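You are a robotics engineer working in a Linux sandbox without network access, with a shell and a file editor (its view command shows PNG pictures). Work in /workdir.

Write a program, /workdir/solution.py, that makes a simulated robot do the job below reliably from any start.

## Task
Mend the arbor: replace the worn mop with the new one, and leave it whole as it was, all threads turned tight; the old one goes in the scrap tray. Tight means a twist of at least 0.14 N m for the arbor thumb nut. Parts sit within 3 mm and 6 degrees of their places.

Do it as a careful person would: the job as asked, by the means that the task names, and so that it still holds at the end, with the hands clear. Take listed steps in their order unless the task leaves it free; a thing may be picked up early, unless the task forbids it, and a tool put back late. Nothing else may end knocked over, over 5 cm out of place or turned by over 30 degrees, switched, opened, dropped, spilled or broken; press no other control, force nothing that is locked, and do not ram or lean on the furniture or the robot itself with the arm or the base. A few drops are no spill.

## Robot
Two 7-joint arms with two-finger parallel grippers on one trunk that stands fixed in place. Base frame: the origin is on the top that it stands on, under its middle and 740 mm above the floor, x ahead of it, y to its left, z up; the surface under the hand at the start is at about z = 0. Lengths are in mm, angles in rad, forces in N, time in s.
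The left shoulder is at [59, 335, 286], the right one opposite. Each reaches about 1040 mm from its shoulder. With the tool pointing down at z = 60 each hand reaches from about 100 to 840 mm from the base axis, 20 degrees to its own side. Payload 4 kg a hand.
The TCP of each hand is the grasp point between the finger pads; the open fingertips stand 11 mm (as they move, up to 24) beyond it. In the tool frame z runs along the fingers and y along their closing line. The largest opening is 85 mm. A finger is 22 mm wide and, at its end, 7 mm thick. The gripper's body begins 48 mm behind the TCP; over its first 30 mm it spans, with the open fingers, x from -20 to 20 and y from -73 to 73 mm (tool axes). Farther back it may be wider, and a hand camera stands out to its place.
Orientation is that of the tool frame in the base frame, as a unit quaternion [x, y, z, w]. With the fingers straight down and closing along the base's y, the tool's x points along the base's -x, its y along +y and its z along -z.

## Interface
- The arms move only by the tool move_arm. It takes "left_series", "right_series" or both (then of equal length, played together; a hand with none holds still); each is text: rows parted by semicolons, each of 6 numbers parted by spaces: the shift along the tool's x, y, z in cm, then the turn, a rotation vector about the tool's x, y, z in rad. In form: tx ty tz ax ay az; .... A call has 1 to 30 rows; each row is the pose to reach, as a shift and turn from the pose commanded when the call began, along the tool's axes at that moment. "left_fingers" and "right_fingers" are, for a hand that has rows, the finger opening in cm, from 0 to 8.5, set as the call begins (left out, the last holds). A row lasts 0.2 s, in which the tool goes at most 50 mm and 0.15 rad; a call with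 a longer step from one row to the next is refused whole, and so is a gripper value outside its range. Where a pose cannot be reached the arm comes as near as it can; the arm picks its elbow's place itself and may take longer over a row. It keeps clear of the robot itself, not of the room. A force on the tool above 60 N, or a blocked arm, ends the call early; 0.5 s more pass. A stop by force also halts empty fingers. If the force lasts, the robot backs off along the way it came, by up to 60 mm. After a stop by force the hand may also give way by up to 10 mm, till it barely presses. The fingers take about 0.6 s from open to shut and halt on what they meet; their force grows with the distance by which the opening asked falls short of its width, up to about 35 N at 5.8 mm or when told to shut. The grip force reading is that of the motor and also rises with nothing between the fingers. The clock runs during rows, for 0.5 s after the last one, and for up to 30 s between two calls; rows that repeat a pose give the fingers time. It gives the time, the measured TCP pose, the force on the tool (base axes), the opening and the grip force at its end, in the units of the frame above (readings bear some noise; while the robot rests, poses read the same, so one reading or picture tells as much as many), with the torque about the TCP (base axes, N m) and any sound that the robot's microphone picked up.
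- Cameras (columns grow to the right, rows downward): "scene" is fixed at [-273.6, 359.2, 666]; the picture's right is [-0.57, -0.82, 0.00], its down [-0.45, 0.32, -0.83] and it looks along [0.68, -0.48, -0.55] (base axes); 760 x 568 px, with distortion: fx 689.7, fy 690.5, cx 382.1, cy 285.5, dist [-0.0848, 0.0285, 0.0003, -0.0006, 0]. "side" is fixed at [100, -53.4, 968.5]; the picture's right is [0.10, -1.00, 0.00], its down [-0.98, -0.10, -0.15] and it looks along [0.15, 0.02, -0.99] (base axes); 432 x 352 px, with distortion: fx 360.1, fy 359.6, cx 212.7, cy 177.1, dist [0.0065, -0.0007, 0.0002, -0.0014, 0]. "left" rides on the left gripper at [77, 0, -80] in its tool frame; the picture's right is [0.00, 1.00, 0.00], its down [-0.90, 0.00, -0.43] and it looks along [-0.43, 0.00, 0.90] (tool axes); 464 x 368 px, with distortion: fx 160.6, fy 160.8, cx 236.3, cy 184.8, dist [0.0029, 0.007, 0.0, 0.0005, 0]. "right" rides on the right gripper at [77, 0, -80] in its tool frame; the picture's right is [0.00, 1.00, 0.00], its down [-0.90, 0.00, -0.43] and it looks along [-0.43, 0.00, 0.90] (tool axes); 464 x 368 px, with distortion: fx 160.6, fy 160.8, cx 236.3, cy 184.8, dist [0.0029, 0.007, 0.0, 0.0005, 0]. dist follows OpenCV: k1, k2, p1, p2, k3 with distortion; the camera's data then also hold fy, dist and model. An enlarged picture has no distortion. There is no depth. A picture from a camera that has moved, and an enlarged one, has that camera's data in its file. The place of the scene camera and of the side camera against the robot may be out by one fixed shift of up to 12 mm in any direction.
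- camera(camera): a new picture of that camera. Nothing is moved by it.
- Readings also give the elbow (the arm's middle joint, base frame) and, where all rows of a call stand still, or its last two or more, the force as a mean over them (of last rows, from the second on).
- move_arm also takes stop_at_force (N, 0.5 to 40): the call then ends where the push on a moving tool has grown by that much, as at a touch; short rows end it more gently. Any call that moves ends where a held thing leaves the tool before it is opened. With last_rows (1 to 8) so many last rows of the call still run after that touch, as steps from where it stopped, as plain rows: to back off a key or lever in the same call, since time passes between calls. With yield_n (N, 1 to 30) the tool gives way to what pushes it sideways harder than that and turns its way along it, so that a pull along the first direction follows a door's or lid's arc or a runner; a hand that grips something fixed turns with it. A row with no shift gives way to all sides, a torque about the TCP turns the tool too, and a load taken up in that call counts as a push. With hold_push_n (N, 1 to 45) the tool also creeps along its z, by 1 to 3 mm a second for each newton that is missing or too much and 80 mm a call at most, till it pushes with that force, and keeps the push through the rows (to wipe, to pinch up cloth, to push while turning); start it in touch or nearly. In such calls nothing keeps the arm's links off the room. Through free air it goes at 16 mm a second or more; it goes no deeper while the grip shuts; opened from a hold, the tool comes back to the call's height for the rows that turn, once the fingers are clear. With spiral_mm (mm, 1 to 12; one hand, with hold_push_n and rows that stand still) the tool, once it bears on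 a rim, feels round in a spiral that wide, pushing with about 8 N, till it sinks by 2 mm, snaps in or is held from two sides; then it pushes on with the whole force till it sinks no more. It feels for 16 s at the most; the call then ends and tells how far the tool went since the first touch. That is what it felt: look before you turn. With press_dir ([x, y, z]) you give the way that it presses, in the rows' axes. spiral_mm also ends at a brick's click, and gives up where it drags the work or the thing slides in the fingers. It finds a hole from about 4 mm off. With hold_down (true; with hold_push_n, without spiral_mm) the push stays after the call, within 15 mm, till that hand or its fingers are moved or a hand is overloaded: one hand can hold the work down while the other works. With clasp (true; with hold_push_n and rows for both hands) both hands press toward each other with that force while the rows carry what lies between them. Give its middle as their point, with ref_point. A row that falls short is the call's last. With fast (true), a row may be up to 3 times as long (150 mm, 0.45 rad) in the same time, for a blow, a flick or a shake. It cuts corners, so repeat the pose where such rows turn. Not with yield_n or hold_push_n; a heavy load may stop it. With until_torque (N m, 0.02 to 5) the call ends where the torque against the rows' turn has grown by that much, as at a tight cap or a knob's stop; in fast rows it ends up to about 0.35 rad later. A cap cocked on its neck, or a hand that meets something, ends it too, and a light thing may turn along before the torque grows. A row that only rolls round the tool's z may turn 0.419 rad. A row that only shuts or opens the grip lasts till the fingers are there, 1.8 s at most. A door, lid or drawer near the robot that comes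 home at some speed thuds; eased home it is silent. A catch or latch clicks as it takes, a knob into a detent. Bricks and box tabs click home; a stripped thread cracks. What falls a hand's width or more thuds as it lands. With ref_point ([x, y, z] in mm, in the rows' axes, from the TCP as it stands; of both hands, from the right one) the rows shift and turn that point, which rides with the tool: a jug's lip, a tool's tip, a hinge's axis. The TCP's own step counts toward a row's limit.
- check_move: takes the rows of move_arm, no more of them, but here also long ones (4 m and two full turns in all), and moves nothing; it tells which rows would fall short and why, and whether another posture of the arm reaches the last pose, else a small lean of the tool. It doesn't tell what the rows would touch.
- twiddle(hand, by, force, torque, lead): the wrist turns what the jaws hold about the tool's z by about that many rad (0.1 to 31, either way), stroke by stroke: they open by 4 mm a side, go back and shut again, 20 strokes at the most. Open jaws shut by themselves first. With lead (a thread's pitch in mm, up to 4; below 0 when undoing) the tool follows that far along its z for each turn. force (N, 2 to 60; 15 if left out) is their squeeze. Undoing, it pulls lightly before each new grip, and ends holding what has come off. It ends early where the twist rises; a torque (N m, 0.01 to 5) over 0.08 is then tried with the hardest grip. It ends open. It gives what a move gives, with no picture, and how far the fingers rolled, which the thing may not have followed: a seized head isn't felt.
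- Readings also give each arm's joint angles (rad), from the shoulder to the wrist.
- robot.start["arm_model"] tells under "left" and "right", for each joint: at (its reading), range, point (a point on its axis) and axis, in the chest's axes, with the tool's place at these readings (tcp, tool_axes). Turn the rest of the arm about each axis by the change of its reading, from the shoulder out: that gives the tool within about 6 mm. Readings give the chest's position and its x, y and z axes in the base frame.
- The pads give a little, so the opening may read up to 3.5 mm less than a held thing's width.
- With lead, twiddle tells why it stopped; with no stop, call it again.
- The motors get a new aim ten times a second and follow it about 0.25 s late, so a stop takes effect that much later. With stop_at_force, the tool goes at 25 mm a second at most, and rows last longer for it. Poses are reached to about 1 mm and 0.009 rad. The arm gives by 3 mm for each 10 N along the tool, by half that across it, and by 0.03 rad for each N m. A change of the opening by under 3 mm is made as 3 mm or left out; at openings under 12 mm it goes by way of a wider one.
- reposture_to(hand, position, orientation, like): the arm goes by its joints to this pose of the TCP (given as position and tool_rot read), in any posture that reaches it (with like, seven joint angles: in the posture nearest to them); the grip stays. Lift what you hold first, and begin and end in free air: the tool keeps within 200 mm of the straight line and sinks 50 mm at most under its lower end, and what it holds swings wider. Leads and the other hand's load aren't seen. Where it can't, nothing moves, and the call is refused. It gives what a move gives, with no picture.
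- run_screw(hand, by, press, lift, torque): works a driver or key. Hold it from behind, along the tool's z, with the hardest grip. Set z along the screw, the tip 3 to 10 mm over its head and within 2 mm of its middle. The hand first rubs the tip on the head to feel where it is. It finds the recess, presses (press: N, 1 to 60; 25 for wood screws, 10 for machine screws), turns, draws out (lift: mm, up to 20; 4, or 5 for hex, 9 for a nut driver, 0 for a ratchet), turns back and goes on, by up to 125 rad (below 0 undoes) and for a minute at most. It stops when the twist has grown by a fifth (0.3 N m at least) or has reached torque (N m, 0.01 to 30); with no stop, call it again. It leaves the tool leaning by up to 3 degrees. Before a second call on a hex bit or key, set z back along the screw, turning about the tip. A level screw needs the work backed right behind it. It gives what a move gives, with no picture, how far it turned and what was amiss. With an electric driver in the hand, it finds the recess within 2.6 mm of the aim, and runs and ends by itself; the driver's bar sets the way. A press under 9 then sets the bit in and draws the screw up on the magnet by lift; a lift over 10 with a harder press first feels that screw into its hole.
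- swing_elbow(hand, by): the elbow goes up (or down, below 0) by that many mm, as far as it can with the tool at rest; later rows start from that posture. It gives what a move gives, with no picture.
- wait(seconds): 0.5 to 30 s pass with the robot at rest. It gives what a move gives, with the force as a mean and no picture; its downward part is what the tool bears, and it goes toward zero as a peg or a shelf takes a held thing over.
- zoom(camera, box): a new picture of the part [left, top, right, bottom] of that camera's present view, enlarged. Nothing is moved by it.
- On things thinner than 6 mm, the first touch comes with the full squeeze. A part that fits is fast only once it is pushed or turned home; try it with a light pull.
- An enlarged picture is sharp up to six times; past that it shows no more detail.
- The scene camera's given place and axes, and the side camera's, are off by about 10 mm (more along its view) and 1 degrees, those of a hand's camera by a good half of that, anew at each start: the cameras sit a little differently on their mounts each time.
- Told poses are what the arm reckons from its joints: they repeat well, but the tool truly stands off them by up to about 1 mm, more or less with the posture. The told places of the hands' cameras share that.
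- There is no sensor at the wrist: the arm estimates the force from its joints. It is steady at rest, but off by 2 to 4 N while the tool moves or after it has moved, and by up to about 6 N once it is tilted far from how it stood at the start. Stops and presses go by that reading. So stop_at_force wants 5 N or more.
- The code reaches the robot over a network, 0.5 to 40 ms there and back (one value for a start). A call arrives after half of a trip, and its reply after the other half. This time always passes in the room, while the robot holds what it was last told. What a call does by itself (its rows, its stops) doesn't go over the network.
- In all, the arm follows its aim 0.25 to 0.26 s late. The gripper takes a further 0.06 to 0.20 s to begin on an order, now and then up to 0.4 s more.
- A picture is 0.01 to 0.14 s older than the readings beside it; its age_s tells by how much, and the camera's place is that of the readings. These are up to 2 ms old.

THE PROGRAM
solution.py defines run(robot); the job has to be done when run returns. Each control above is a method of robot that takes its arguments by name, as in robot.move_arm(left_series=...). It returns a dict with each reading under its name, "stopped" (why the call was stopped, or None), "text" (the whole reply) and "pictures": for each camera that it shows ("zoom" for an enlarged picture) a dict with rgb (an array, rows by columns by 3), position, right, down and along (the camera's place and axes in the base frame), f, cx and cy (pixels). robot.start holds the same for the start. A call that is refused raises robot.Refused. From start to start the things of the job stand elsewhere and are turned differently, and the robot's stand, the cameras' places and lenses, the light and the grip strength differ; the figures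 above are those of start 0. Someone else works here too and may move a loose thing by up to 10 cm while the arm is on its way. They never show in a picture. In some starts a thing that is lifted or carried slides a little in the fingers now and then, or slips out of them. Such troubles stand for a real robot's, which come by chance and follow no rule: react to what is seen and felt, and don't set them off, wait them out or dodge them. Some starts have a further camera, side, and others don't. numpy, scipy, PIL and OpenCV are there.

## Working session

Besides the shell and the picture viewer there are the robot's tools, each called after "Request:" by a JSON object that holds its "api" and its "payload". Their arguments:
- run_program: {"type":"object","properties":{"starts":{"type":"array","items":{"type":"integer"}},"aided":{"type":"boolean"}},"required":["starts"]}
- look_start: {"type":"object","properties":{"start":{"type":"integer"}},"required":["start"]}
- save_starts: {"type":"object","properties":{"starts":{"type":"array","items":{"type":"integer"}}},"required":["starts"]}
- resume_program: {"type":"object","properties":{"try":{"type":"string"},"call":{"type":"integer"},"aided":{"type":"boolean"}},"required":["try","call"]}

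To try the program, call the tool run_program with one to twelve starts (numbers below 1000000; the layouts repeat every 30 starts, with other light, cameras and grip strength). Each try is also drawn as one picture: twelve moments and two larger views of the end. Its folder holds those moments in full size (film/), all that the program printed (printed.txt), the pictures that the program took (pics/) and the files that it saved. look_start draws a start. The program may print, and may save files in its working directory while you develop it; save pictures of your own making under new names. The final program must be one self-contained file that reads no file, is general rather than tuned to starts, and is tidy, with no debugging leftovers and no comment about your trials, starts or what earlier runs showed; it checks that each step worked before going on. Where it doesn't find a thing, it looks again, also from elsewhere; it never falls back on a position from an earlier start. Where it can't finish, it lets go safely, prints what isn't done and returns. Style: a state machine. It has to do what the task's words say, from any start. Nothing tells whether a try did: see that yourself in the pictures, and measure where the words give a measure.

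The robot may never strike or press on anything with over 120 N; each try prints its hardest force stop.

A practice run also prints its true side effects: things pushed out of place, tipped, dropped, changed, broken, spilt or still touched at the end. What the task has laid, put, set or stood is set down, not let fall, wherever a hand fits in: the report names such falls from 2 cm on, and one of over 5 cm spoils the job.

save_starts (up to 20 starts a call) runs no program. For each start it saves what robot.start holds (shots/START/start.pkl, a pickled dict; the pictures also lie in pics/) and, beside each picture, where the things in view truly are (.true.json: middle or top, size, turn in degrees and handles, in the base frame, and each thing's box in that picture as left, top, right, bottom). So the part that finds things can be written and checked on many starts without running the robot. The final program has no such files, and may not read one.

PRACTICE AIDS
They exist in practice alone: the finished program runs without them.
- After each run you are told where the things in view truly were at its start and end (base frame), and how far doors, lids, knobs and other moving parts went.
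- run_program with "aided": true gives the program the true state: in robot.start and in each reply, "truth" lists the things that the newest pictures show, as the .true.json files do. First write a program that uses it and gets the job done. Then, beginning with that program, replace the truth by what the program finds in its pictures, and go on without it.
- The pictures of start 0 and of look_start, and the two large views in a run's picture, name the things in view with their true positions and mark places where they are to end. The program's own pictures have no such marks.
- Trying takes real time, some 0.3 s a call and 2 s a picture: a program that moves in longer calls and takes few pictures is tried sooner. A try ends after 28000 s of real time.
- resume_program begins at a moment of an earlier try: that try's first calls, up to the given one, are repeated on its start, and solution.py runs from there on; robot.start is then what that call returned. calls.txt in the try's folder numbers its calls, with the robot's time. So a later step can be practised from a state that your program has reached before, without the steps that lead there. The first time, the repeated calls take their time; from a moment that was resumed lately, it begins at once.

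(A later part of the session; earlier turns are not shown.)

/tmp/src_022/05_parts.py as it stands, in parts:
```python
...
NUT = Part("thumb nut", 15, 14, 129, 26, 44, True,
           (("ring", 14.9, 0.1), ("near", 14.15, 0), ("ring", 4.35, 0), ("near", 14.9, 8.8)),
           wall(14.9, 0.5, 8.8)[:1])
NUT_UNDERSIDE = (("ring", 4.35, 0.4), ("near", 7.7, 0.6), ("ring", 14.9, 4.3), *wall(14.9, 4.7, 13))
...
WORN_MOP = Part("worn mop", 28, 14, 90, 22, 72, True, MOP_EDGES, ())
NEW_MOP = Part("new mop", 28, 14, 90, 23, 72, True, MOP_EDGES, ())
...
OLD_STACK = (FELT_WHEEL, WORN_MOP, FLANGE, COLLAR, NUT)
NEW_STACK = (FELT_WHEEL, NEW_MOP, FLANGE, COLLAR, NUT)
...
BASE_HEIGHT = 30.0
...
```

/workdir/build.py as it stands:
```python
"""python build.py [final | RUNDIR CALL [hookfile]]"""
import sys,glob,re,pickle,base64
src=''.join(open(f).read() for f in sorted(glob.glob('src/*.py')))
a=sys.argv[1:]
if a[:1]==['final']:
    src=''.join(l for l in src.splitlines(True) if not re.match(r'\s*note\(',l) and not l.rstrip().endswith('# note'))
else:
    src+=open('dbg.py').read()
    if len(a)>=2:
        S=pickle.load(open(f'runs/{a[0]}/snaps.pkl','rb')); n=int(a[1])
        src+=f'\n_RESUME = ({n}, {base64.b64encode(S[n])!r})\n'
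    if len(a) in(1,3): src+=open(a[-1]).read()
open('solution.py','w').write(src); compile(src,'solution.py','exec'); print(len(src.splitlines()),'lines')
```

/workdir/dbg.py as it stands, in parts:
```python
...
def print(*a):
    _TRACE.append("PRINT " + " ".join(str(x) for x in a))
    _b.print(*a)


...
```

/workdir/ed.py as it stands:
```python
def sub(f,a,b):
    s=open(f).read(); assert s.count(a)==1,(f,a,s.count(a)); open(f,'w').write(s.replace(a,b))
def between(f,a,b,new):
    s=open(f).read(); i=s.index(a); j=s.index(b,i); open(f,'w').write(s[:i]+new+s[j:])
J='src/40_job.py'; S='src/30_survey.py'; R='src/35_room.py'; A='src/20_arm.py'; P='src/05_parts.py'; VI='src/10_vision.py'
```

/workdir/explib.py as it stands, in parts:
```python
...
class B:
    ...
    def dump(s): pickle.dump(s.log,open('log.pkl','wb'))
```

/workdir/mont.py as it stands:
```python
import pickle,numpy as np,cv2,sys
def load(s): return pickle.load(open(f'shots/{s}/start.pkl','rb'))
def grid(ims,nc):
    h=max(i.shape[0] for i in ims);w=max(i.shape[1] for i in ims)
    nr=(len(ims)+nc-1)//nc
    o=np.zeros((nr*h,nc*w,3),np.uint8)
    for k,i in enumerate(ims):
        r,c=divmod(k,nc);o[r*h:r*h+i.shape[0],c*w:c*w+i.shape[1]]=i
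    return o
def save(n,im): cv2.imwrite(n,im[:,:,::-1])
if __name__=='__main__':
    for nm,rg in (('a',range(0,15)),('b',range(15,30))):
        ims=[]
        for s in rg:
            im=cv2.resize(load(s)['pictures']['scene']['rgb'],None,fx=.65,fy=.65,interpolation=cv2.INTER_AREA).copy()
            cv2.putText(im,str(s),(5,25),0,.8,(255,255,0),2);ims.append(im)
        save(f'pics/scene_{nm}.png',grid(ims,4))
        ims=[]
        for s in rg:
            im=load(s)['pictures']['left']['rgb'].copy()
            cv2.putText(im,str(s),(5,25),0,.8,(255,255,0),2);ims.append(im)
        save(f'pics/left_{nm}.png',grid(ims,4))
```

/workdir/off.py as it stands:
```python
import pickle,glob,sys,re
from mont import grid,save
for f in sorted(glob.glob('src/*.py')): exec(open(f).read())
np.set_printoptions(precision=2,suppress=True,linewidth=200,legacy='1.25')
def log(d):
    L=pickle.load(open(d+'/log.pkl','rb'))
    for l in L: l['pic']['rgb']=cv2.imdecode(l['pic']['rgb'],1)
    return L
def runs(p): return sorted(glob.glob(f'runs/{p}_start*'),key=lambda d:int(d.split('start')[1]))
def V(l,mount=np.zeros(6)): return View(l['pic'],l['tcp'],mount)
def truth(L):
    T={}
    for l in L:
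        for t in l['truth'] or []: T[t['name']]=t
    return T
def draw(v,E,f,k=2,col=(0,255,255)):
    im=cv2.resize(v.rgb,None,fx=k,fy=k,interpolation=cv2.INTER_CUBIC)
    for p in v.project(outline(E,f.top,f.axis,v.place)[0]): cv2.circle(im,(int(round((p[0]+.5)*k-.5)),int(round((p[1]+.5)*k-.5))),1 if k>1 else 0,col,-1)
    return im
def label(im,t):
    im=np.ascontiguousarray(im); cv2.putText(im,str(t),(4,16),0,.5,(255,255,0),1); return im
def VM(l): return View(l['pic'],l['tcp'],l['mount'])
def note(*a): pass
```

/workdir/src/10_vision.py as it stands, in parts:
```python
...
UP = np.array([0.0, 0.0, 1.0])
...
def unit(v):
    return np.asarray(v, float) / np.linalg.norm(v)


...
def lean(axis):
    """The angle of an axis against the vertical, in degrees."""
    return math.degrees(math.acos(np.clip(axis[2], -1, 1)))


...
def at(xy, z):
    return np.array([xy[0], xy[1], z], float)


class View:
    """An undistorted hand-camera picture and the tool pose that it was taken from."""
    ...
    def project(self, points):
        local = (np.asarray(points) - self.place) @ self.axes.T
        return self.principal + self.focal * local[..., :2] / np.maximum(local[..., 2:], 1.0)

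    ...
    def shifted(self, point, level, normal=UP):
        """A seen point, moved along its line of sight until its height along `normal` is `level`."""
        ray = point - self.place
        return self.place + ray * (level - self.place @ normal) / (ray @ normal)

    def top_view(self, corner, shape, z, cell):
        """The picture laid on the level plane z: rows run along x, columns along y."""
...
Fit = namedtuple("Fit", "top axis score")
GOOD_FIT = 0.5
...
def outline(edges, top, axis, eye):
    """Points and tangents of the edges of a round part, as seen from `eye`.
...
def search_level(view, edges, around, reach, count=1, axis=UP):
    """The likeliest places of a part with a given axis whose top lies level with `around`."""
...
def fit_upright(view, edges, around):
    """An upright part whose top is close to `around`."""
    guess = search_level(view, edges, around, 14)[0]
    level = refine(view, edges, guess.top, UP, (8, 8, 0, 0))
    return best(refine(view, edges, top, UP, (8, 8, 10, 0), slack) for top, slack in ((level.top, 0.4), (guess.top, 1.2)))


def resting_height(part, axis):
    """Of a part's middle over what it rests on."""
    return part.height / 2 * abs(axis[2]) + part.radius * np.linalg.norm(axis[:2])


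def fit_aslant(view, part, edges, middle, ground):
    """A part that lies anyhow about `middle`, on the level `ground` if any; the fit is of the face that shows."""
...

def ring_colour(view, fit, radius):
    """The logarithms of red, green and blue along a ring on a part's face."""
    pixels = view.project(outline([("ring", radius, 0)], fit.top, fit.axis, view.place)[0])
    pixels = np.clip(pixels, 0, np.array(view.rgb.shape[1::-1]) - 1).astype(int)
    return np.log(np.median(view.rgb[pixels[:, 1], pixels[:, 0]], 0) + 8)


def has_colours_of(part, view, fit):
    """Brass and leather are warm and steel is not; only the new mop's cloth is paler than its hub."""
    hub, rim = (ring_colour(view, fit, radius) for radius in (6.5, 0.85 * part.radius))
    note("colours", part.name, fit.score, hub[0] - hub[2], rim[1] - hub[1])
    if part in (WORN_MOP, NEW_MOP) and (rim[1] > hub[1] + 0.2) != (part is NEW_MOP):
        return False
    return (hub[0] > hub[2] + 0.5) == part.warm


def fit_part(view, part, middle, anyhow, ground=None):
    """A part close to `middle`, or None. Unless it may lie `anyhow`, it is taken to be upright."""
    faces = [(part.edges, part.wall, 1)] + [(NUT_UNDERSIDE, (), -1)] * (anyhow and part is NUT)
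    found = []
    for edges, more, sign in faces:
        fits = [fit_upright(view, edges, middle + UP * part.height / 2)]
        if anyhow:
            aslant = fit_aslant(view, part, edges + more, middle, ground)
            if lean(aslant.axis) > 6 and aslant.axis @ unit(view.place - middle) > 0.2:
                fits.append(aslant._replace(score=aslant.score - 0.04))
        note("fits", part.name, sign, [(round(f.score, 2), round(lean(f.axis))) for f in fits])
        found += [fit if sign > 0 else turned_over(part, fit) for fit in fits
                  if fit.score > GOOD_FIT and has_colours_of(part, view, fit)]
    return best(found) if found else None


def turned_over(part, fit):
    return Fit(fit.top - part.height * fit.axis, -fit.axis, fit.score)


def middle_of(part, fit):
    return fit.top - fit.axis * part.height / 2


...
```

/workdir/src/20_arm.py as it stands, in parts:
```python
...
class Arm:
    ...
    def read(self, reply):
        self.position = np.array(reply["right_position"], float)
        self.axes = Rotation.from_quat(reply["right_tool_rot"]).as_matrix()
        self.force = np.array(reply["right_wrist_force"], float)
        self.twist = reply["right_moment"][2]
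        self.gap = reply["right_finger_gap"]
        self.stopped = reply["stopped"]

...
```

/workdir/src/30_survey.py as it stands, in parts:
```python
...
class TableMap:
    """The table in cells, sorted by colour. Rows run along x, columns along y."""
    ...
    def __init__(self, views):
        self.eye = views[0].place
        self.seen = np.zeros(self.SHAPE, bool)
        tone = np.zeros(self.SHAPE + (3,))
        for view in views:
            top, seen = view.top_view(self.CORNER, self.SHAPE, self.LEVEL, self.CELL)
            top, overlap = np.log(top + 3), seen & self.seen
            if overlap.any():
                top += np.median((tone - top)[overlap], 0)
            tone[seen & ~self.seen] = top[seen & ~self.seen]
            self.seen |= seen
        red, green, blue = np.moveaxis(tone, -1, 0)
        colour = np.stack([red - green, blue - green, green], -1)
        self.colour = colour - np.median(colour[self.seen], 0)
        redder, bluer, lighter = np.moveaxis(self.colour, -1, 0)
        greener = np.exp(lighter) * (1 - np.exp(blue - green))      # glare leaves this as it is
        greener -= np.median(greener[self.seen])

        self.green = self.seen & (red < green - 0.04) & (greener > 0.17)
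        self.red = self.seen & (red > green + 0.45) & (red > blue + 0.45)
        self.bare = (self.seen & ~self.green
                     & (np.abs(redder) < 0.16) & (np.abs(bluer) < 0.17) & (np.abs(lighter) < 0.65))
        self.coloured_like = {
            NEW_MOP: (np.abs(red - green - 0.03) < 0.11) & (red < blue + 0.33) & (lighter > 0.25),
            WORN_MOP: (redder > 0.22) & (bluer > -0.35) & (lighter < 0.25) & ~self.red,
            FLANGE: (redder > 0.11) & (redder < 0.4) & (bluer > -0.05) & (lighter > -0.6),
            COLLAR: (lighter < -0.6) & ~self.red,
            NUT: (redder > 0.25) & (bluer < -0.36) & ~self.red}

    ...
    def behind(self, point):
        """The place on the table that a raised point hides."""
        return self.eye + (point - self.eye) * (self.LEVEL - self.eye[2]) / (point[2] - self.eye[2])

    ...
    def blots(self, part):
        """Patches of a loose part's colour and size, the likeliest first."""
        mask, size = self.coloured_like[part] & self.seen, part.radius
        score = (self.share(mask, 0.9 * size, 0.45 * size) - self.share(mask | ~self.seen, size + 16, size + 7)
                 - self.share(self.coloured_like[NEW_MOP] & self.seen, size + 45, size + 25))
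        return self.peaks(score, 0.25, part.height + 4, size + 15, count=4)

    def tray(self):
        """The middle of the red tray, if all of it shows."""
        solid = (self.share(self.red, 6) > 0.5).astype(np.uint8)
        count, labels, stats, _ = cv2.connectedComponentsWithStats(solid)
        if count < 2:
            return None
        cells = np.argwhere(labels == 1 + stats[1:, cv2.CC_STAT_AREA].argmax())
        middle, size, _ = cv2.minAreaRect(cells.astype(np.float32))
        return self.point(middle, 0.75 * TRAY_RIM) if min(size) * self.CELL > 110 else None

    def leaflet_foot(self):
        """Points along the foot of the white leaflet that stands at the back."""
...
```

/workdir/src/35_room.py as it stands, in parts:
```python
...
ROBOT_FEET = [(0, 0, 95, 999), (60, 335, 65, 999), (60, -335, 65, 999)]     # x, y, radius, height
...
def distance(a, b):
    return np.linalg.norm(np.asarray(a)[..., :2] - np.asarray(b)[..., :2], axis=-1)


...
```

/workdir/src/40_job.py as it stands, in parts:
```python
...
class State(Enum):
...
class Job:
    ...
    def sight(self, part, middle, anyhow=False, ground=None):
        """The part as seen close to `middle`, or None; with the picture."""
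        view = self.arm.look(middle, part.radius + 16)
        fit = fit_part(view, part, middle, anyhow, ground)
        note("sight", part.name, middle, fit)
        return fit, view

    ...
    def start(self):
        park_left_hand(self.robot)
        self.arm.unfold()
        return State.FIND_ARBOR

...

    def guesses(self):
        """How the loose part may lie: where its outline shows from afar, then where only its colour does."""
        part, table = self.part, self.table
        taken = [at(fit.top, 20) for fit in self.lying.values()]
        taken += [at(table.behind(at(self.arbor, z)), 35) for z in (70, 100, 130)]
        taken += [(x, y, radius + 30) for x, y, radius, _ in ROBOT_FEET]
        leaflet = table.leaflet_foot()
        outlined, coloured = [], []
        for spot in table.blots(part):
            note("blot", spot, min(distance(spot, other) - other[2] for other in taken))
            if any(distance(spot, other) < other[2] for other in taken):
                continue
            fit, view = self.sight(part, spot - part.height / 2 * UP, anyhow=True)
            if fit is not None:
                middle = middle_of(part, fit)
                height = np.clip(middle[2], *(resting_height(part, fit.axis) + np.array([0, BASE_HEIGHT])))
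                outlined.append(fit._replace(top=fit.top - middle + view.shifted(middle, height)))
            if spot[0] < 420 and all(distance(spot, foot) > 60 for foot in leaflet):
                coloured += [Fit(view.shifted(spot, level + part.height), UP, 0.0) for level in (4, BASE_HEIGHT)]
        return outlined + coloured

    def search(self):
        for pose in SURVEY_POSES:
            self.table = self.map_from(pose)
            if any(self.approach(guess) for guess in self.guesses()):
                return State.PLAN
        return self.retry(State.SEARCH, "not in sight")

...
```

View /workdir/pics/log.png

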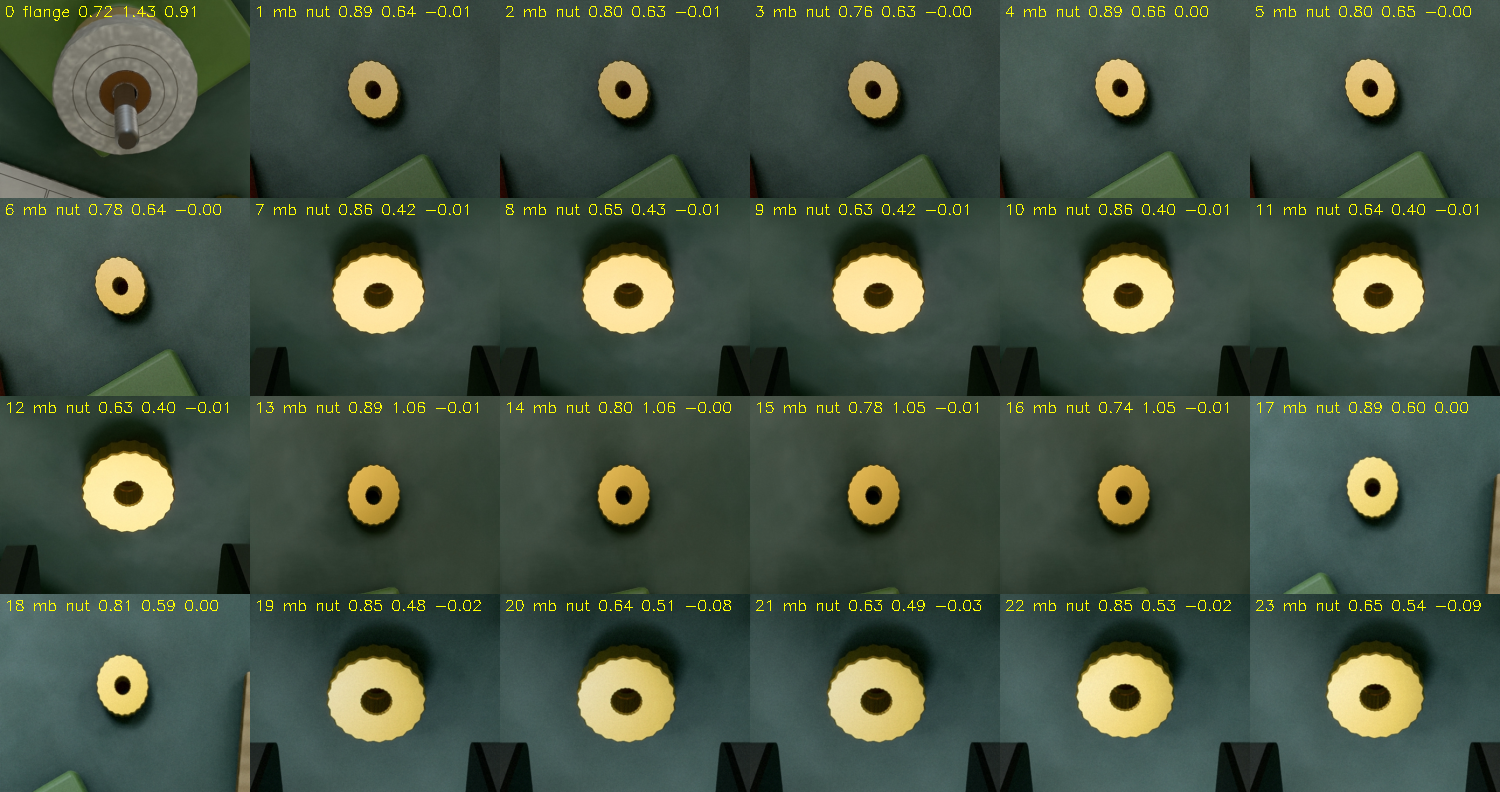

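```bash
cd /workdir; cat > t22.py <<'EOF'
from off import *
from multiprocessing import Pool
PARTS={p.name:p for p in OLD_STACK+NEW_STACK}
has_colours_of=lambda *a: True
def work(d):
    L=pickle.load(open(d+'/log.pkl','rb')); out=[]
    def dec(l):
        if l['pic']['rgb'].ndim<3: l['pic']['rgb']=cv2.imdecode(l['pic']['rgb'],1)
        return l
    vs=[VM(dec(l)) for l in L[:2]]; m=TableMap(vs)
    px=np.vstack([t[s&m.bare] for t,s in (v.top_view(m.CORNER,m.SHAPE,m.LEVEL,m.CELL) for v in vs)]); tab=np.median(px,0)
    pic=None; seen=0
    for l in open(d+'/trace.txt'):
        k=re.match(r'  #\d+ picture (\d+)',l)
        if k: pic=int(k[1])
        if 'NOTE colours' in l: seen=1
        k=re.search(r'NOTE sight ([a-z ]+) \[([^\]]*)\]',l)
        if k and seen and len(out)<70:
            part=PARTS[k[1]]; mid=np.array([float(x) for x in k[2].split()]); v=VM(dec(L[pic])); who=L[pic]['who']
            f=fit_part(v,part,mid,'sight_stack' not in who,max(0,mid[2]-part.radius) if 'sight_loose' in who else None)
            if f is not None:
                if f.axis@(v.place-f.top)<0: f=turned_over(part,f)
                out.append((d[5:],pic,part.name,f.score,np.exp(ring_colour(v,f,6.5))-8,np.exp(ring_colour(v,f,.85*part.radius))-8,tab,'None' in l))
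        if k: seen=0
    return out
with Pool(4) as p: R=sum(p.map(work,runs('028')+runs('029')),[])
pickle.dump(R,open('/tmp/col.pkl','wb')); print(len(R))
EOF
nproc; time OMP_NUM_THREADS=1 python t22.py; cat > t23.py <<'EOF'
import pickle,numpy as np
np.set_printoptions(precision=2,suppress=True,linewidth=200)
R=pickle.load(open('/tmp/col.pkl','rb'))
def meas(h,t):
    g=(t[0]+8)/(t[2]+8)*1.13
    return (h[0]-h[2])/np.sqrt(h[0]+8), (h[0]-g*h[2])/np.sqrt(h[0]+8)
for n in ('thumb nut','flange','collar','worn mop','new mop','felt wheel'):
    S=[r for r in R if r[2]==n]; M=np.array([meas(r[4],r[6]) for r in S]); o=M[:,0].argsort()
    print(n,len(S)); 
    for j in (0,1): print('   ',np.sort(M[:,j])[:7],'...',np.sort(M[:,j])[-9:])
    for i in (o[:4] if n not in('flange','collar') else o[::-1][:8]): r=S[i]; print('      ',r[0],r[1],'%.2f'%r[3],r[4].round(),r[5].round(),M[i],r[7])
EOF
python t23.py
```

```text
2
640
thumb nut 116
    [5.41 5.43 5.46 5.54 5.59 6.09 6.56] ... [ 9.18  9.22  9.25  9.31  9.47  9.55  9.57  9.71 10.03]
    [5.39 5.43 5.43 5.53 5.56 6.9  7.27] ... [9.13 9.14 9.15 9.18 9.2  9.28 9.49 9.52 9.62]
       029_start109 87 0.69 [38. 33.  1.] [39. 34.  1.] [5.41 5.39] False
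       028_start10 140 0.66 [36. 35. -0.] [37. 36.  1.] [5.43 5.43] False
       029_start109 97 0.65 [38. 35.  1.] [39. 36.  1.] [5.46 5.43] False
       028_start10 139 0.64 [39. 38.  1.] [39. 38.  1.] [5.54 5.53] False
flange 141
    [-1.95 -1.7  -1.3  -1.12 -0.95 -0.69 -0.68] ... [2.75 2.75 2.76 2.79 2.85 2.85 2.92 2.94 2.97]
    [-1.03 -0.96 -0.84 -0.61 -0.54 -0.52 -0.5 ] ... [2.22 2.23 2.27 2.42 2.59 2.66 2.82 2.86 2.89]
       028_start7 86 0.75 [52. 45. 29.] [47. 41. 28.] [2.97 2.66] False
       029_start105 45 0.76 [61. 53. 37.] [55. 48. 35.] [2.94 2.82] False
       028_start16 31 0.94 [52. 46. 29.] [53. 48. 38.] [2.92 2.86] False
       029_start120 57 0.93 [69. 61. 44.] [80. 73. 60.] [2.85 1.8 ] False
       029_start120 53 0.93 [66. 58. 42.] [75. 69. 56.] [2.85 1.83] False
       029_start120 63 0.93 [66. 58. 42.] [77. 70. 57.] [2.79 1.76] False
       029_start120 62 0.93 [61. 54. 38.] [71. 64. 53.] [2.76 1.79] False
       029_start120 47 0.93 [65. 58. 42.] [76. 68. 57.] [2.75 1.73] False
collar 133
    [-3.43 -3.4  -3.39 -3.25 -3.15 -2.88 -2.83] ... [1.23 1.25 1.25 1.29 1.31 1.36 1.4  1.53 1.75]
    [-2.66 -2.61 -2.47 -2.45 -2.43 -2.24 -2.23] ... [1.05 1.07 1.08 1.1  1.11 1.16 1.23 1.3  1.52]
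       029_start120 15 0.87 [13. 11.  5.] [13. 11.  6.] [1.75 1.52] False
       028_start19 29 0.74 [13. 10.  6.] [13. 10.  6.] [1.53 1.3 ] False
       029_start109 43 0.85 [17. 15. 10.] [17. 14. 10.] [1.4 1.1] False
       028_start13 65 0.76 [15. 15.  8.] [16. 16. 10.] [1.36 1.16] False
       029_start120 14 0.74 [13. 12.  7.] [14. 13.  8.] [1.31 0.99] False
       028_start13 57 0.74 [7. 6. 2.] [7. 6. 2.] [1.29 1.23] False
       028_start13 64 0.73 [15. 15.  9.] [16. 17. 12.] [1.25 1.05] False
       029_start109 42 0.69 [11. 10.  6.] [12. 10.  6.] [1.25 1.04] False
worn mop 81
    [4.67 5.06 5.74 5.93 5.93 5.95 6.01] ... [7.22 7.23 7.29 7.35 7.39 7.52 7.57 7.69 7.82]
    [4.52 4.93 5.87 6.03 6.05 6.07 6.08] ... [7.13 7.16 7.17 7.2  7.23 7.28 7.39 7.46 7.56]
       028_start10 94 0.57 [52. 34. 16.] [52. 32. 30.] [4.67 4.52] False
       028_start10 39 0.56 [53. 32. 13.] [50. 33. 30.] [5.06 4.93] False
       029_start104 25 0.79 [74. 48. 22.] [32. 17. 12.] [5.74 6.07] False
       029_start117 18 0.76 [67. 42. 16.] [31. 13.  8.] [5.93 6.08] False
new mop 151
    [5.63 5.67 5.7  5.75 5.79 5.81 5.83] ... [7.47 7.47 7.5  7.52 7.55 7.62 7.63 7.75 7.78]
    [5.84 5.85 5.86 5.89 5.95 5.96 6.01] ... [7.28 7.29 7.31 7.32 7.36 7.42 7.42 7.47 7.56]
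       029_start104 39 0.71 [71. 47. 21.] [131. 138. 135.] [5.63 5.95] False
       029_start104 41 0.73 [86. 59. 31.] [154. 162. 158.] [5.67 6.11] False
       029_start117 30 0.68 [66. 42. 17.] [121. 123. 118.] [5.7  5.86] False
       029_start117 32 0.72 [77. 50. 24.] [141. 144. 140.] [5.75 5.96] False
felt wheel 18
    [7.57 8.01 8.07 8.14 8.16 8.34 8.41] ... [8.55 8.57 8.57 8.57 8.71 8.89 8.93 9.1  9.6 ]
    [7.85 8.01 8.18 8.18 8.23 8.35 8.37] ... [8.52 8.55 8.72 8.73 8.75 8.76 8.89 9.02 9.36]
       029_start104 36 0.64 [101.  86.  22.] [122. 108.  31.] [7.57 7.85] False
       029_start117 27 0.61 [109.  88.  22.] [129. 110.  31.] [8.01 8.18] False
       028_start10 118 0.61 [86. 68.  7.] [112.  92.  16.] [8.07 8.01] False
       028_start14 48 0.62 [101.  80.  16.] [123. 102.  25.] [8.14 8.18] False
real	5m21.056s
user	8m59.856s
sys	0m1.553s
```

```bash
cd /workdir; cat > /tmp/e.py <<'EOF'
import sys; sys.path.insert(0,'/workdir')
from ed import *
between(VI,'def ring_colour(','def turned_over(','''def ring_colour(view, fit, radius):
    """Red, green and blue along a ring on a part's face."""
    pixels = view.project(outline([("ring", radius, 0)], fit.top, fit.axis, view.place)[0])
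    pixels = np.clip(pixels, 0, np.array(view.rgb.shape[1::-1]) - 1).astype(int)
    return np.median(view.rgb[pixels[:, 1], pixels[:, 0]], 0) + 8


def has_colours_of(part, view, fit):
    """Brass and leather are warm, in shade as in glare, and steel is not; only new cloth is paler than its hub."""
    hub, rim = (ring_colour(view, fit, radius) for radius in (6.5, 0.85 * part.radius))
    warmth = (hub[0] - hub[2]) / math.sqrt(hub[0])
    note("colours", part.name, fit.score, warmth, rim[1] / hub[1])
    if part in (WORN_MOP, NEW_MOP) and (rim[1] > 1.3 * hub[1]) != (part is NEW_MOP):
        return False
    return (warmth > 4) == part.warm


def fit_part(view, part, middle, anyhow, ground=None):
    """A part close to `middle`, or None. Unless it may lie `anyhow`, it is taken to be upright."""
    faces = [(part.edges, part.wall, False)] + [(NUT_UNDERSIDE, (), True)] * (anyhow and part is NUT)
    found = []
    for edges, more, underside in faces:
        found.append((fit_upright(view, edges, middle + UP * part.height / 2), underside))
        if anyhow:
            aslant = fit_aslant(view, part, edges + more, middle, ground)
            if lean(aslant.axis) > 6 and aslant.axis @ unit(view.place - middle) > 0.2:
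                found.append((aslant._replace(score=aslant.score - 0.04), underside))
    note("fits", part.name, [(round(f.score, 2), round(lean(f.axis)), u) for f, u in found])
    fit, underside = max(found, key=lambda entry: entry[0].score)
    if fit.score < GOOD_FIT or not has_colours_of(part, view, fit):
        return None
    return turned_over(part, fit) if underside else fit


''')
sub(S,'''        self.eye = views[0].place
''','''        self.views, self.eye = views, views[0].place
''')
sub(S,'''    def tray(self):''','''    def rings(self, part):
        """Places that show the outline of a part lying flat, whatever its colour; the likeliest first."""
        found = []
        for view in self.views:
            middle = view.shifted(view.place + view.axes[2] + view.axes[:2].T @ (
                np.array(view.rgb.shape[1::-1]) / 2 - view.principal) / view.focal, part.height + 4)
            found += search_level(view, part.edges, middle, 320, count=3)
        return [fit.top for fit in sorted(found, key=lambda fit: -fit.score)[:4]]

    def tray(self):''')
EOF
python /tmp/e.py; cat > t24.py <<'EOF'
from off import *
PARTS={p.name:p for p in OLD_STACK+NEW_STACK}
TN={'thumb nut':'arbor thumb nut','collar':'arbor collar','flange':'arbor flange','worn mop':'worn mop','new mop':'new mop'}
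import collections,time
res=collections.defaultdict(list)
for d in runs('028')+runs('027')+runs('023'):
    L=pickle.load(open(d+'/log.pkl','rb')); last={}
    for k,x in enumerate(L[:-1]):
        if x['box']==[0,0,260,210] and x['tcp'][2]>280 and x['state'][0] in('SEARCH',):
            for l in L[k:k+2]:
                if l['pic']['rgb'].ndim<3: l['pic']['rgb']=cv2.imdecode(l['pic']['rgb'],1)
            m=None
            for t in {t['name']:t for l in L[k:k+2] for t in l['truth'] or [] if t.get('centre',[0,0,99])[2]<50}.values():
                for n,p in PARTS.items():
                    if t['name']==TN.get(n):
                        key=(n,tuple(np.round(np.array(t['centre'])/5)),tuple(np.round(np.array(x['tcp'])/20)))
                        if key in last: continue
                        last[key]=1; m=m or TableMap([VM(l) for l in L[k:k+2]])
                        rank=lambda P:next((i for i,q in enumerate(P) if distance(q,t['centre'])<18+0.4*max(0,t['centre'][2]-15)),9)
                        res[n].append((rank(m.blots(p)),rank(m.rings(p)),d[5:],t['centre'],t['tilt'],x['tcp'][:2]))
for n,v in res.items():
    print(n,len(v),'blot',collections.Counter(a[0] for a in v),'ring',collections.Counter(a[1] for a in v))
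    for a in v:
        if a[0]==9: print('     ',a)
EOF
time python t24.py
```

```text
new mop 56 blot Counter({0: 54, 9: 2}) ring Counter({9: 52, 3: 2, 1: 1, 2: 1})
      (9, 9, '028_start20', [142.0, 142.0, 7.0], 0, [380.2, 189.9])
      (9, 9, '028_start20', [142.0, 142.0, 7.0], 0, [379.0, -119.8])
thumb nut 51 blot Counter({0: 49, 9: 2}) ring Counter({0: 48, 1: 3})
      (9, 0, '028_start19', [185.0, 55.0, 7.0], 0, [380.6, 190.4])
      (9, 0, '028_start19', [185.0, 55.0, 7.0], 0, [380.4, 189.7])
flange 45 blot Counter({0: 44, 9: 1}) ring Counter({1: 17, 0: 17, 2: 10, 9: 1})
      (9, 9, '023_start29', [475.0, 125.0, 4.0], 0, [299.7, 30.0])
collar 55 blot Counter({0: 48, 9: 6, 2: 1}) ring Counter({0: 23, 1: 14, 9: 11, 2: 7})
      (9, 9, '028_start19', [-2.0, -62.0, 9.0], 90, [299.6, 29.5])
      (9, 9, '028_start19', [-2.0, -62.0, 9.0], 90, [380.6, 190.4])
      (9, 9, '028_start19', [-2.0, -62.0, 9.0], 90, [379.9, -120.2])
      (9, 9, '028_start19', [-2.0, -62.0, 9.0], 90, [299.7, 30.5])
      (9, 9, '028_start19', [-2.0, -62.0, 9.0], 90, [380.4, 189.7])
      (9, 9, '028_start20', [214.0, -81.0, 8.0], 0, [380.2, 189.9])
worn mop 51 blot Counter({0: 48, 2: 1, 9: 1, 1: 1}) ring Counter({9: 15, 1: 14, 2: 14, 3: 8})
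      (9, 9, '028_start10', [352.0, -106.0, 27.0], 90, [379.6, 190.0])
real	0m58.482s
user	0m49.732s
sys	0m4.317s
```

```bash
cd /workdir; cat > /tmp/e.py <<'EOF'
import sys; sys.path.insert(0,'/workdir')
from ed import *
between(S,'    def rings(self, part):','    def tray(self):','')
sub(S,'''        self.views, self.eye = views, views[0].place
''','''        self.eye = views[0].place
''')
between(J,'    def guesses(self):','    def search(self):','''    def guesses(self):
        """How the loose part may lie: where its outline shows; on a later round also where only its colour does."""
        part, table = self.part, self.table
        hidden = [at(table.behind(at(self.arbor, z)), 35) for z in (70, 100, 130)]
        hidden += [(x, y, radius + 30) for x, y, radius, _ in ROBOT_FEET]
        leaflet = table.leaflet_foot()
        outlined, coloured = [], []
        for spot in table.blots(part):
            note("blot", spot, min(distance(spot, other) - other[2] for other in hidden))
            if any(distance(spot, other) < other[2] for other in hidden):
                continue
            fit, view = self.sight(part, spot - part.height / 2 * UP, anyhow=True)
            if fit is not None:
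                middle = middle_of(part, fit)
                height = np.clip(middle[2], *(resting_height(part, fit.axis) + np.array([0, BASE_HEIGHT])))
                outlined.append(fit._replace(top=fit.top - middle + view.shifted(middle, height)))
            if spot[0] < 420 and all(distance(spot, foot) > 60 for foot in leaflet):
                coloured += [Fit(view.shifted(spot, level + part.height), UP, 0.0) for level in (4, BASE_HEIGHT)]
        return outlined + coloured * (self.setbacks[State.SEARCH, part] > 0)

''')
EOF
python /tmp/e.py; python build.py; ls shots/0 shots/0/pics; python - <<'EOF'
import json,glob
print(open(glob.glob('/workdir/shots/0/pics/*right.true.json')[0]).read()[:900])
EOF
```

```text
1502 lines
shots/0:
pics
start.pkl

shots/0/pics:
000_left.json
000_left.png
000_left.true.json
000_right.json
000_right.png
000_right.true.json
000_scene.json
000_scene.png
000_scene.true.json
000_side.json
000_side.png
000_side.true.json
{"time_s": 0.0, "things": [{"name": "polishing arbor", "centre": [203.0, 10.0, 70.0], "size": [110.0, 110.0, 140.0], "yaw": -67.0, "tilt": 0, "foot_top_z": [0.0, 140.0], "box": [297, -7, 370, 71]}, {"name": "felt wheel", "centre": [203.0, 10.0, 72.0], "size": [50.0, 50.0, 12.0], "yaw": -67.0, "tilt": 0, "foot_top_z": [66.0, 78.0], "box": [334, -6, 355, 31]}, {"name": "new mop", "centre": [380.0, 181.0, 13.0], "size": [56.0, 56.0, 14.0], "yaw": 161.0, "tilt": 14, "foot_top_z": [-2.0, 28.0], "box": [368, 108, 398, 133]}, {"name": "arbor flange", "centre": [203.0, 10.0, 108.0], "size": [32.0, 32.0, 8.0], "yaw": -67.0, "tilt": 0, "foot_top_z": [104.0, 112.0], "box": [355, -7, 379, 13]}, {"name": "arbor collar", "centre": [203.0, 10.0, 120.0], "size": [20.0, 20.0, 16.0], "yaw": -67.0, "tilt": 0, "foot_top_z": [112.0, 128.0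], "box": [363, -7, 375, 4]}, {"name": "arbor thumb nut", "centre": [20
```

Request:
{"api": "save_starts", "payload": {"starts": [200,201,202,203,204,205,206,207,208,209,210,211,212,213,214,215,216,217,218,219]}}

```text
shots/200: start.pkl, pics/000_scene.true.json, pics/000_right.true.json, pics/000_left.true.json, pics/000_side.true.json
shots/201: start.pkl, pics/000_scene.true.json, pics/000_right.true.json, pics/000_left.true.json, pics/000_side.true.json
shots/202: start.pkl, pics/000_scene.true.json, pics/000_right.true.json, pics/000_left.true.json, pics/000_side.true.json
shots/203: start.pkl, pics/000_scene.true.json, pics/000_right.true.json, pics/000_left.true.json, pics/000_side.true.json
shots/204: start.pkl, pics/000_scene.true.json, pics/000_right.true.json, pics/000_left.true.json, pics/000_side.true.json
shots/205: start.pkl, pics/000_scene.true.json, pics/000_right.true.json, pics/000_left.true.json, pics/000_side.true.json
shots/206: start.pkl, pics/000_scene.true.json, pics/000_right.true.json, pics/000_left.true.json, pics/000_side.true.json
shots/207: start.pkl, pics/000_scene.true.json, pics/000_right.true.json, pics/000_left.true.json, pics/000_side.true.json
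shots/208: start.pkl, pics/000_scene.true.json, pics/000_right.true.json, pics/000_left.true.json, pics/000_side.true.json
shots/209: start.pkl, pics/000_scene.true.json, pics/000_right.true.json, pics/000_left.true.json, pics/000_side.true.json
shots/210: start.pkl, pics/000_scene.true.json, pics/000_right.true.json, pics/000_left.true.json, pics/000_side.true.json
shots/211: start.pkl, pics/000_scene.true.json, pics/000_right.true.json, pics/000_left.true.json, pics/000_side.true.json
shots/212: start.pkl, pics/000_scene.true.json, pics/000_right.true.json, pics/000_left.true.json, pics/000_side.true.json
shots/213: start.pkl, pics/000_scene.true.json, pics/000_right.true.json, pics/000_left.true.json, pics/000_side.true.json
shots/214: start.pkl, pics/000_scene.true.json, pics/000_right.true.json, pics/000_left.true.json, pics/000_side.true.json
shots/215: start.pkl, pics/000_scene.true.json, pics/000_right.true.json, pics/000_left.true.json, pics/000_side.true.json
shots/216: start.pkl, pics/000_scene.true.json, pics/000_right.true.json, pics/000_left.true.json, pics/000_side.true.json
shots/217: start.pkl, pics/000_scene.true.json, pics/000_right.true.json, pics/000_left.true.json, pics/000_side.true.json
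shots/218: start.pkl, pics/000_scene.true.json, pics/000_right.true.json, pics/000_left.true.json, pics/000_side.true.json
shots/219: start.pkl, pics/000_scene.true.json, pics/000_right.true.json, pics/000_left.true.json, pics/000_side.true.json
```

Request:
{"api": "save_starts", "payload": {"starts": [220,221,222,223,224,225,226,227,228,229,230,231,232,233,234,235,236,237,238,239]}}

```text
shots/220: start.pkl, pics/000_scene.true.json, pics/000_right.true.json, pics/000_left.true.json, pics/000_side.true.json
shots/221: start.pkl, pics/000_scene.true.json, pics/000_right.true.json, pics/000_left.true.json, pics/000_side.true.json
shots/222: start.pkl, pics/000_scene.true.json, pics/000_right.true.json, pics/000_left.true.json, pics/000_side.true.json
shots/223: start.pkl, pics/000_scene.true.json, pics/000_right.true.json, pics/000_left.true.json, pics/000_side.true.json
shots/224: start.pkl, pics/000_scene.true.json, pics/000_right.true.json, pics/000_left.true.json, pics/000_side.true.json
shots/225: start.pkl, pics/000_scene.true.json, pics/000_right.true.json, pics/000_left.true.json, pics/000_side.true.json
shots/226: start.pkl, pics/000_scene.true.json, pics/000_right.true.json, pics/000_left.true.json, pics/000_side.true.json
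shots/227: start.pkl, pics/000_scene.true.json, pics/000_right.true.json, pics/000_left.true.json, pics/000_side.true.json
shots/228: start.pkl, pics/000_scene.true.json, pics/000_right.true.json, pics/000_left.true.json, pics/000_side.true.json
shots/229: start.pkl, pics/000_scene.true.json, pics/000_right.true.json, pics/000_left.true.json, pics/000_side.true.json
shots/230: start.pkl, pics/000_scene.true.json, pics/000_right.true.json, pics/000_left.true.json, pics/000_side.true.json
shots/231: start.pkl, pics/000_scene.true.json, pics/000_right.true.json, pics/000_left.true.json, pics/000_side.true.json
shots/232: start.pkl, pics/000_scene.true.json, pics/000_right.true.json, pics/000_left.true.json, pics/000_side.true.json
shots/233: start.pkl, pics/000_scene.true.json, pics/000_right.true.json, pics/000_left.true.json, pics/000_side.true.json
shots/234: start.pkl, pics/000_scene.true.json, pics/000_right.true.json, pics/000_left.true.json, pics/000_side.true.json
shots/235: start.pkl, pics/000_scene.true.json, pics/000_right.true.json, pics/000_left.true.json, pics/000_side.true.json
shots/236: start.pkl, pics/000_scene.true.json, pics/000_right.true.json, pics/000_left.true.json, pics/000_side.true.json
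shots/237: start.pkl, pics/000_scene.true.json, pics/000_right.true.json, pics/000_left.true.json, pics/000_side.true.json
shots/238: start.pkl, pics/000_scene.true.json, pics/000_right.true.json, pics/000_left.true.json, pics/000_side.true.json
shots/239: start.pkl, pics/000_scene.true.json, pics/000_right.true.json, pics/000_left.true.json, pics/000_side.true.json
```

Request:
{"api": "save_starts", "payload": {"starts": [240,241,242,243,244,245,246,247,248,249,250,251,252,253,254,255,256,257,258,259]}}

```text
shots/240: start.pkl, pics/000_scene.true.json, pics/000_right.true.json, pics/000_left.true.json, pics/000_side.true.json
shots/241: start.pkl, pics/000_scene.true.json, pics/000_right.true.json, pics/000_left.true.json, pics/000_side.true.json
shots/242: start.pkl, pics/000_scene.true.json, pics/000_right.true.json, pics/000_left.true.json, pics/000_side.true.json
shots/243: start.pkl, pics/000_scene.true.json, pics/000_right.true.json, pics/000_left.true.json, pics/000_side.true.json
shots/244: start.pkl, pics/000_scene.true.json, pics/000_right.true.json, pics/000_left.true.json, pics/000_side.true.json
shots/245: start.pkl, pics/000_scene.true.json, pics/000_right.true.json, pics/000_left.true.json, pics/000_side.true.json
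shots/246: start.pkl, pics/000_scene.true.json, pics/000_right.true.json, pics/000_left.true.json, pics/000_side.true.json
shots/247: start.pkl, pics/000_scene.true.json, pics/000_right.true.json, pics/000_left.true.json, pics/000_side.true.json
shots/248: start.pkl, pics/000_scene.true.json, pics/000_right.true.json, pics/000_left.true.json, pics/000_side.true.json
shots/249: start.pkl, pics/000_scene.true.json, pics/000_right.true.json, pics/000_left.true.json, pics/000_side.true.json
shots/250: start.pkl, pics/000_scene.true.json, pics/000_right.true.json, pics/000_left.true.json, pics/000_side.true.json
shots/251: start.pkl, pics/000_scene.true.json, pics/000_right.true.json, pics/000_left.true.json, pics/000_side.true.json
shots/252: start.pkl, pics/000_scene.true.json, pics/000_right.true.json, pics/000_left.true.json, pics/000_side.true.json
shots/253: start.pkl, pics/000_scene.true.json, pics/000_right.true.json, pics/000_left.true.json, pics/000_side.true.json
shots/254: start.pkl, pics/000_scene.true.json, pics/000_right.true.json, pics/000_left.true.json, pics/000_side.true.json
shots/255: start.pkl, pics/000_scene.true.json, pics/000_right.true.json, pics/000_left.true.json, pics/000_side.true.json
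shots/256: start.pkl, pics/000_scene.true.json, pics/000_right.true.json, pics/000_left.true.json, pics/000_side.true.json
shots/257: start.pkl, pics/000_scene.true.json, pics/000_right.true.json, pics/000_left.true.json, pics/000_side.true.json
shots/258: start.pkl, pics/000_scene.true.json, pics/000_right.true.json, pics/000_left.true.json, pics/000_side.true.json
shots/259: start.pkl, pics/000_scene.true.json, pics/000_right.true.json, pics/000_left.true.json, pics/000_side.true.json
```

```bash
cd /workdir; cat > t25.py <<'EOF'
from off import *
import json
R=[];G=[];W=[];F=[]
for d in sorted(glob.glob('shots/*'),key=lambda d:int(d[6:])):
    S=pickle.load(open(d+'/start.pkl','rb'))
    for side in('left','right'):
        p=dict(S['pictures'][side]); p['rgb']=p['rgb'][:215]
        v=View(p,S[side+'_position'],np.zeros(6)); m=TableMap([v])
        T={t['name']:t for t in json.load(open(f'{d}/pics/000_{side}.true.json'))['things']}
        top,seen=v.top_view(m.CORNER,m.SHAPE,m.LEVEL,m.CELL); tone=np.log(top+3)
        i,j=np.mgrid[:m.SHAPE[0],:m.SHAPE[1]]; xy=m.CORNER+np.stack([i,j],-1)*2
        if side=='left' and 'new mop' in T:
            c=m.behind(np.array(T['new mop']['centre'])+[0,0,7]); near=(distance(xy,c)<40)&seen&(m.colour[...,2]>0.2)&(tone[...,0]-tone[...,2]<0.5)&(tone[...,0]-tone[...,1]>-0.2)
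            if near.sum()>200:
                t=np.median(tone[near],0); b=m.blots(NEW_MOP)
                R.append((int(d[6:]),t[0]-t[1],t[0]-t[2],*np.median(m.colour[near],0),m.coloured_like[NEW_MOP][near].mean(),next((k for k,q in enumerate(b) if distance(q,T['new mop']['centre'])<30),9)))
        if 'polishing arbor' in T:
            c=m.behind(at(T['polishing arbor']['centre'],30)); near=(distance(xy,c)<52)&seen&(tone[...,0]-tone[...,1]<-0.1)&(tone[...,2]-tone[...,1]<-0.4)
            if near.sum()>300: G.append((int(d[6:]),m.green[near].mean(),*np.median(m.colour[near],0)))
R=np.array(R); print(len(R)); 
for j,n in enumerate(['r-g','r-b','redder','bluer','lighter','share','rank']): print(n,np.sort(R[:,j+1])[:6],np.sort(R[:,j+1])[-6:])
print(R[R[:,6].argsort()[:6]]); print(R[R[:,7]>0])
G=np.array(G); print(len(G),G[G[:,1].argsort()[:6]])
EOF
python t25.py
```

```text
89
r-g [-0.03 -0.03 -0.01 -0.01 -0.01 -0.  ] [0.08 0.09 0.1  0.1  0.12 0.23]
r-b [-0.02  0.01  0.02  0.03  0.04  0.04] [0.24 0.25 0.26 0.28 0.29 0.44]
redder [0.23 0.25 0.25 0.25 0.26 0.26] [0.37 0.38 0.38 0.38 0.38 0.39]
bluer [0.02 0.03 0.03 0.03 0.03 0.04] [0.16 0.17 0.17 0.18 0.21 0.21]
lighter [0.57 0.57 0.58 0.59 0.59 0.6 ] [0.76 0.76 0.77 0.77 0.78 0.79]
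share [0.   0.69 0.71 0.72 0.72 0.76] [0.96 0.96 0.96 0.96 0.97 0.98]
rank [0. 0. 0. 0. 0. 0.] [0. 0. 0. 0. 0. 9.]
[[257.     0.23   0.44   0.29   0.13   0.74   0.     9.  ]
 [ 26.     0.04   0.1    0.31   0.04   0.6    0.69   0.  ]
 [247.     0.01   0.04   0.36   0.03   0.65   0.71   0.  ]
 [251.     0.04   0.11   0.32   0.05   0.68   0.72   0.  ]
 [207.     0.01   0.03   0.38   0.03   0.72   0.72   0.  ]
 [222.    -0.     0.02   0.39   0.02   0.72   0.76   0.  ]]
[[257.     0.23   0.44   0.29   0.13   0.74   0.     9.  ]]
168 [[257.     0.81  -0.06  -0.99  -0.15]
 [240.     0.92  -0.    -1.07  -0.22]
 [ 22.     0.93  -0.02  -0.61  -0.01]
 [  0.     0.93  -0.05  -0.63  -0.1 ]
 [230.     0.94  -0.04  -0.72  -0.11]
 [256.     0.94  -0.03  -0.42   0.07]]
```

```bash
cd /workdir; cat > t26.py <<'EOF'
from off import *
R=[];I=[]
for d in sorted(glob.glob('shots/*'),key=lambda d:int(d[6:])):
    S=pickle.load(open(d+'/start.pkl','rb'))
    for side in('left','right'):
        p=dict(S['pictures'][side]); full=p['rgb']; p['rgb']=full[:215]
        v=View(p,S[side+'_position'],np.zeros(6)); m=TableMap([v])
        top,seen=v.top_view(m.CORNER,m.SHAPE,m.LEVEL,m.CELL); t=np.median(np.log(top+3)[m.bare],0)
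        g=cv2.cvtColor(full,cv2.COLOR_RGB2GRAY).astype(np.float32); hp=g-cv2.GaussianBlur(g,(0,0),1.0)
        R.append((int(d[6:]),side=='right',t[0]-t[1],t[2]-t[1],np.exp(t[1]),np.median(np.abs(hp[:200]))*1.48,np.percentile(np.abs(hp),99.5)/g.std())); I.append(full)
R=np.array(R); ims=[]
for j,n in enumerate(['r-g','b-g','green','noise','sharp']):
    o=R[:,j+2].argsort(); print(n,R[o[:5],j+2],np.median(R[:,j+2]).round(2),R[o[-5:],j+2],[(int(R[k,0]),'LR'[int(R[k,1])]) for k in (*o[:3],*o[-3:])])
    for k in (o[0],o[-1]): ims.append(label(cv2.resize(I[k],(308,244),interpolation=cv2.INTER_AREA),f"{n} {R[k,j+2]:.2f} {int(R[k,0])}{'LR'[int(R[k,1])]}"))
save('pics/log.png',grid(ims,5))
EOF
python t26.py
```

```text
r-g [-0.52 -0.47 -0.45 -0.43 -0.43] -0.31 [-0.2  -0.19 -0.17 -0.13 -0.1 ] [(28, 'R'), (1, 'R'), (28, 'L'), (27, 'R'), (201, 'R'), (257, 'L')]
b-g [-0.38 -0.34 -0.34 -0.33 -0.33] -0.18 [-0.05 -0.05 -0.05 -0.04 -0.03] [(216, 'L'), (240, 'R'), (241, 'L'), (247, 'R'), (28, 'R'), (28, 'L')]
green [47.31 47.44 49.23 51.37 51.5 ] 64.58 [83.09 83.26 83.81 84.18 96.56] [(19, 'L'), (231, 'R'), (214, 'L'), (206, 'L'), (27, 'R'), (223, 'R')]
noise [0.65 0.66 0.69 0.7  0.7 ] 1.13 [2.   2.01 2.02 2.09 2.13] [(8, 'R'), (212, 'R'), (259, 'R'), (202, 'L'), (235, 'L'), (22, 'L')]
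sharp [0.26 0.27 0.28 0.28 0.28] 0.53 [0.9  0.92 0.93 0.97 0.98] [(255, 'R'), (217, 'R'), (28, 'R'), (248, 'L'), (5, 'L'), (235, 'L')]
```

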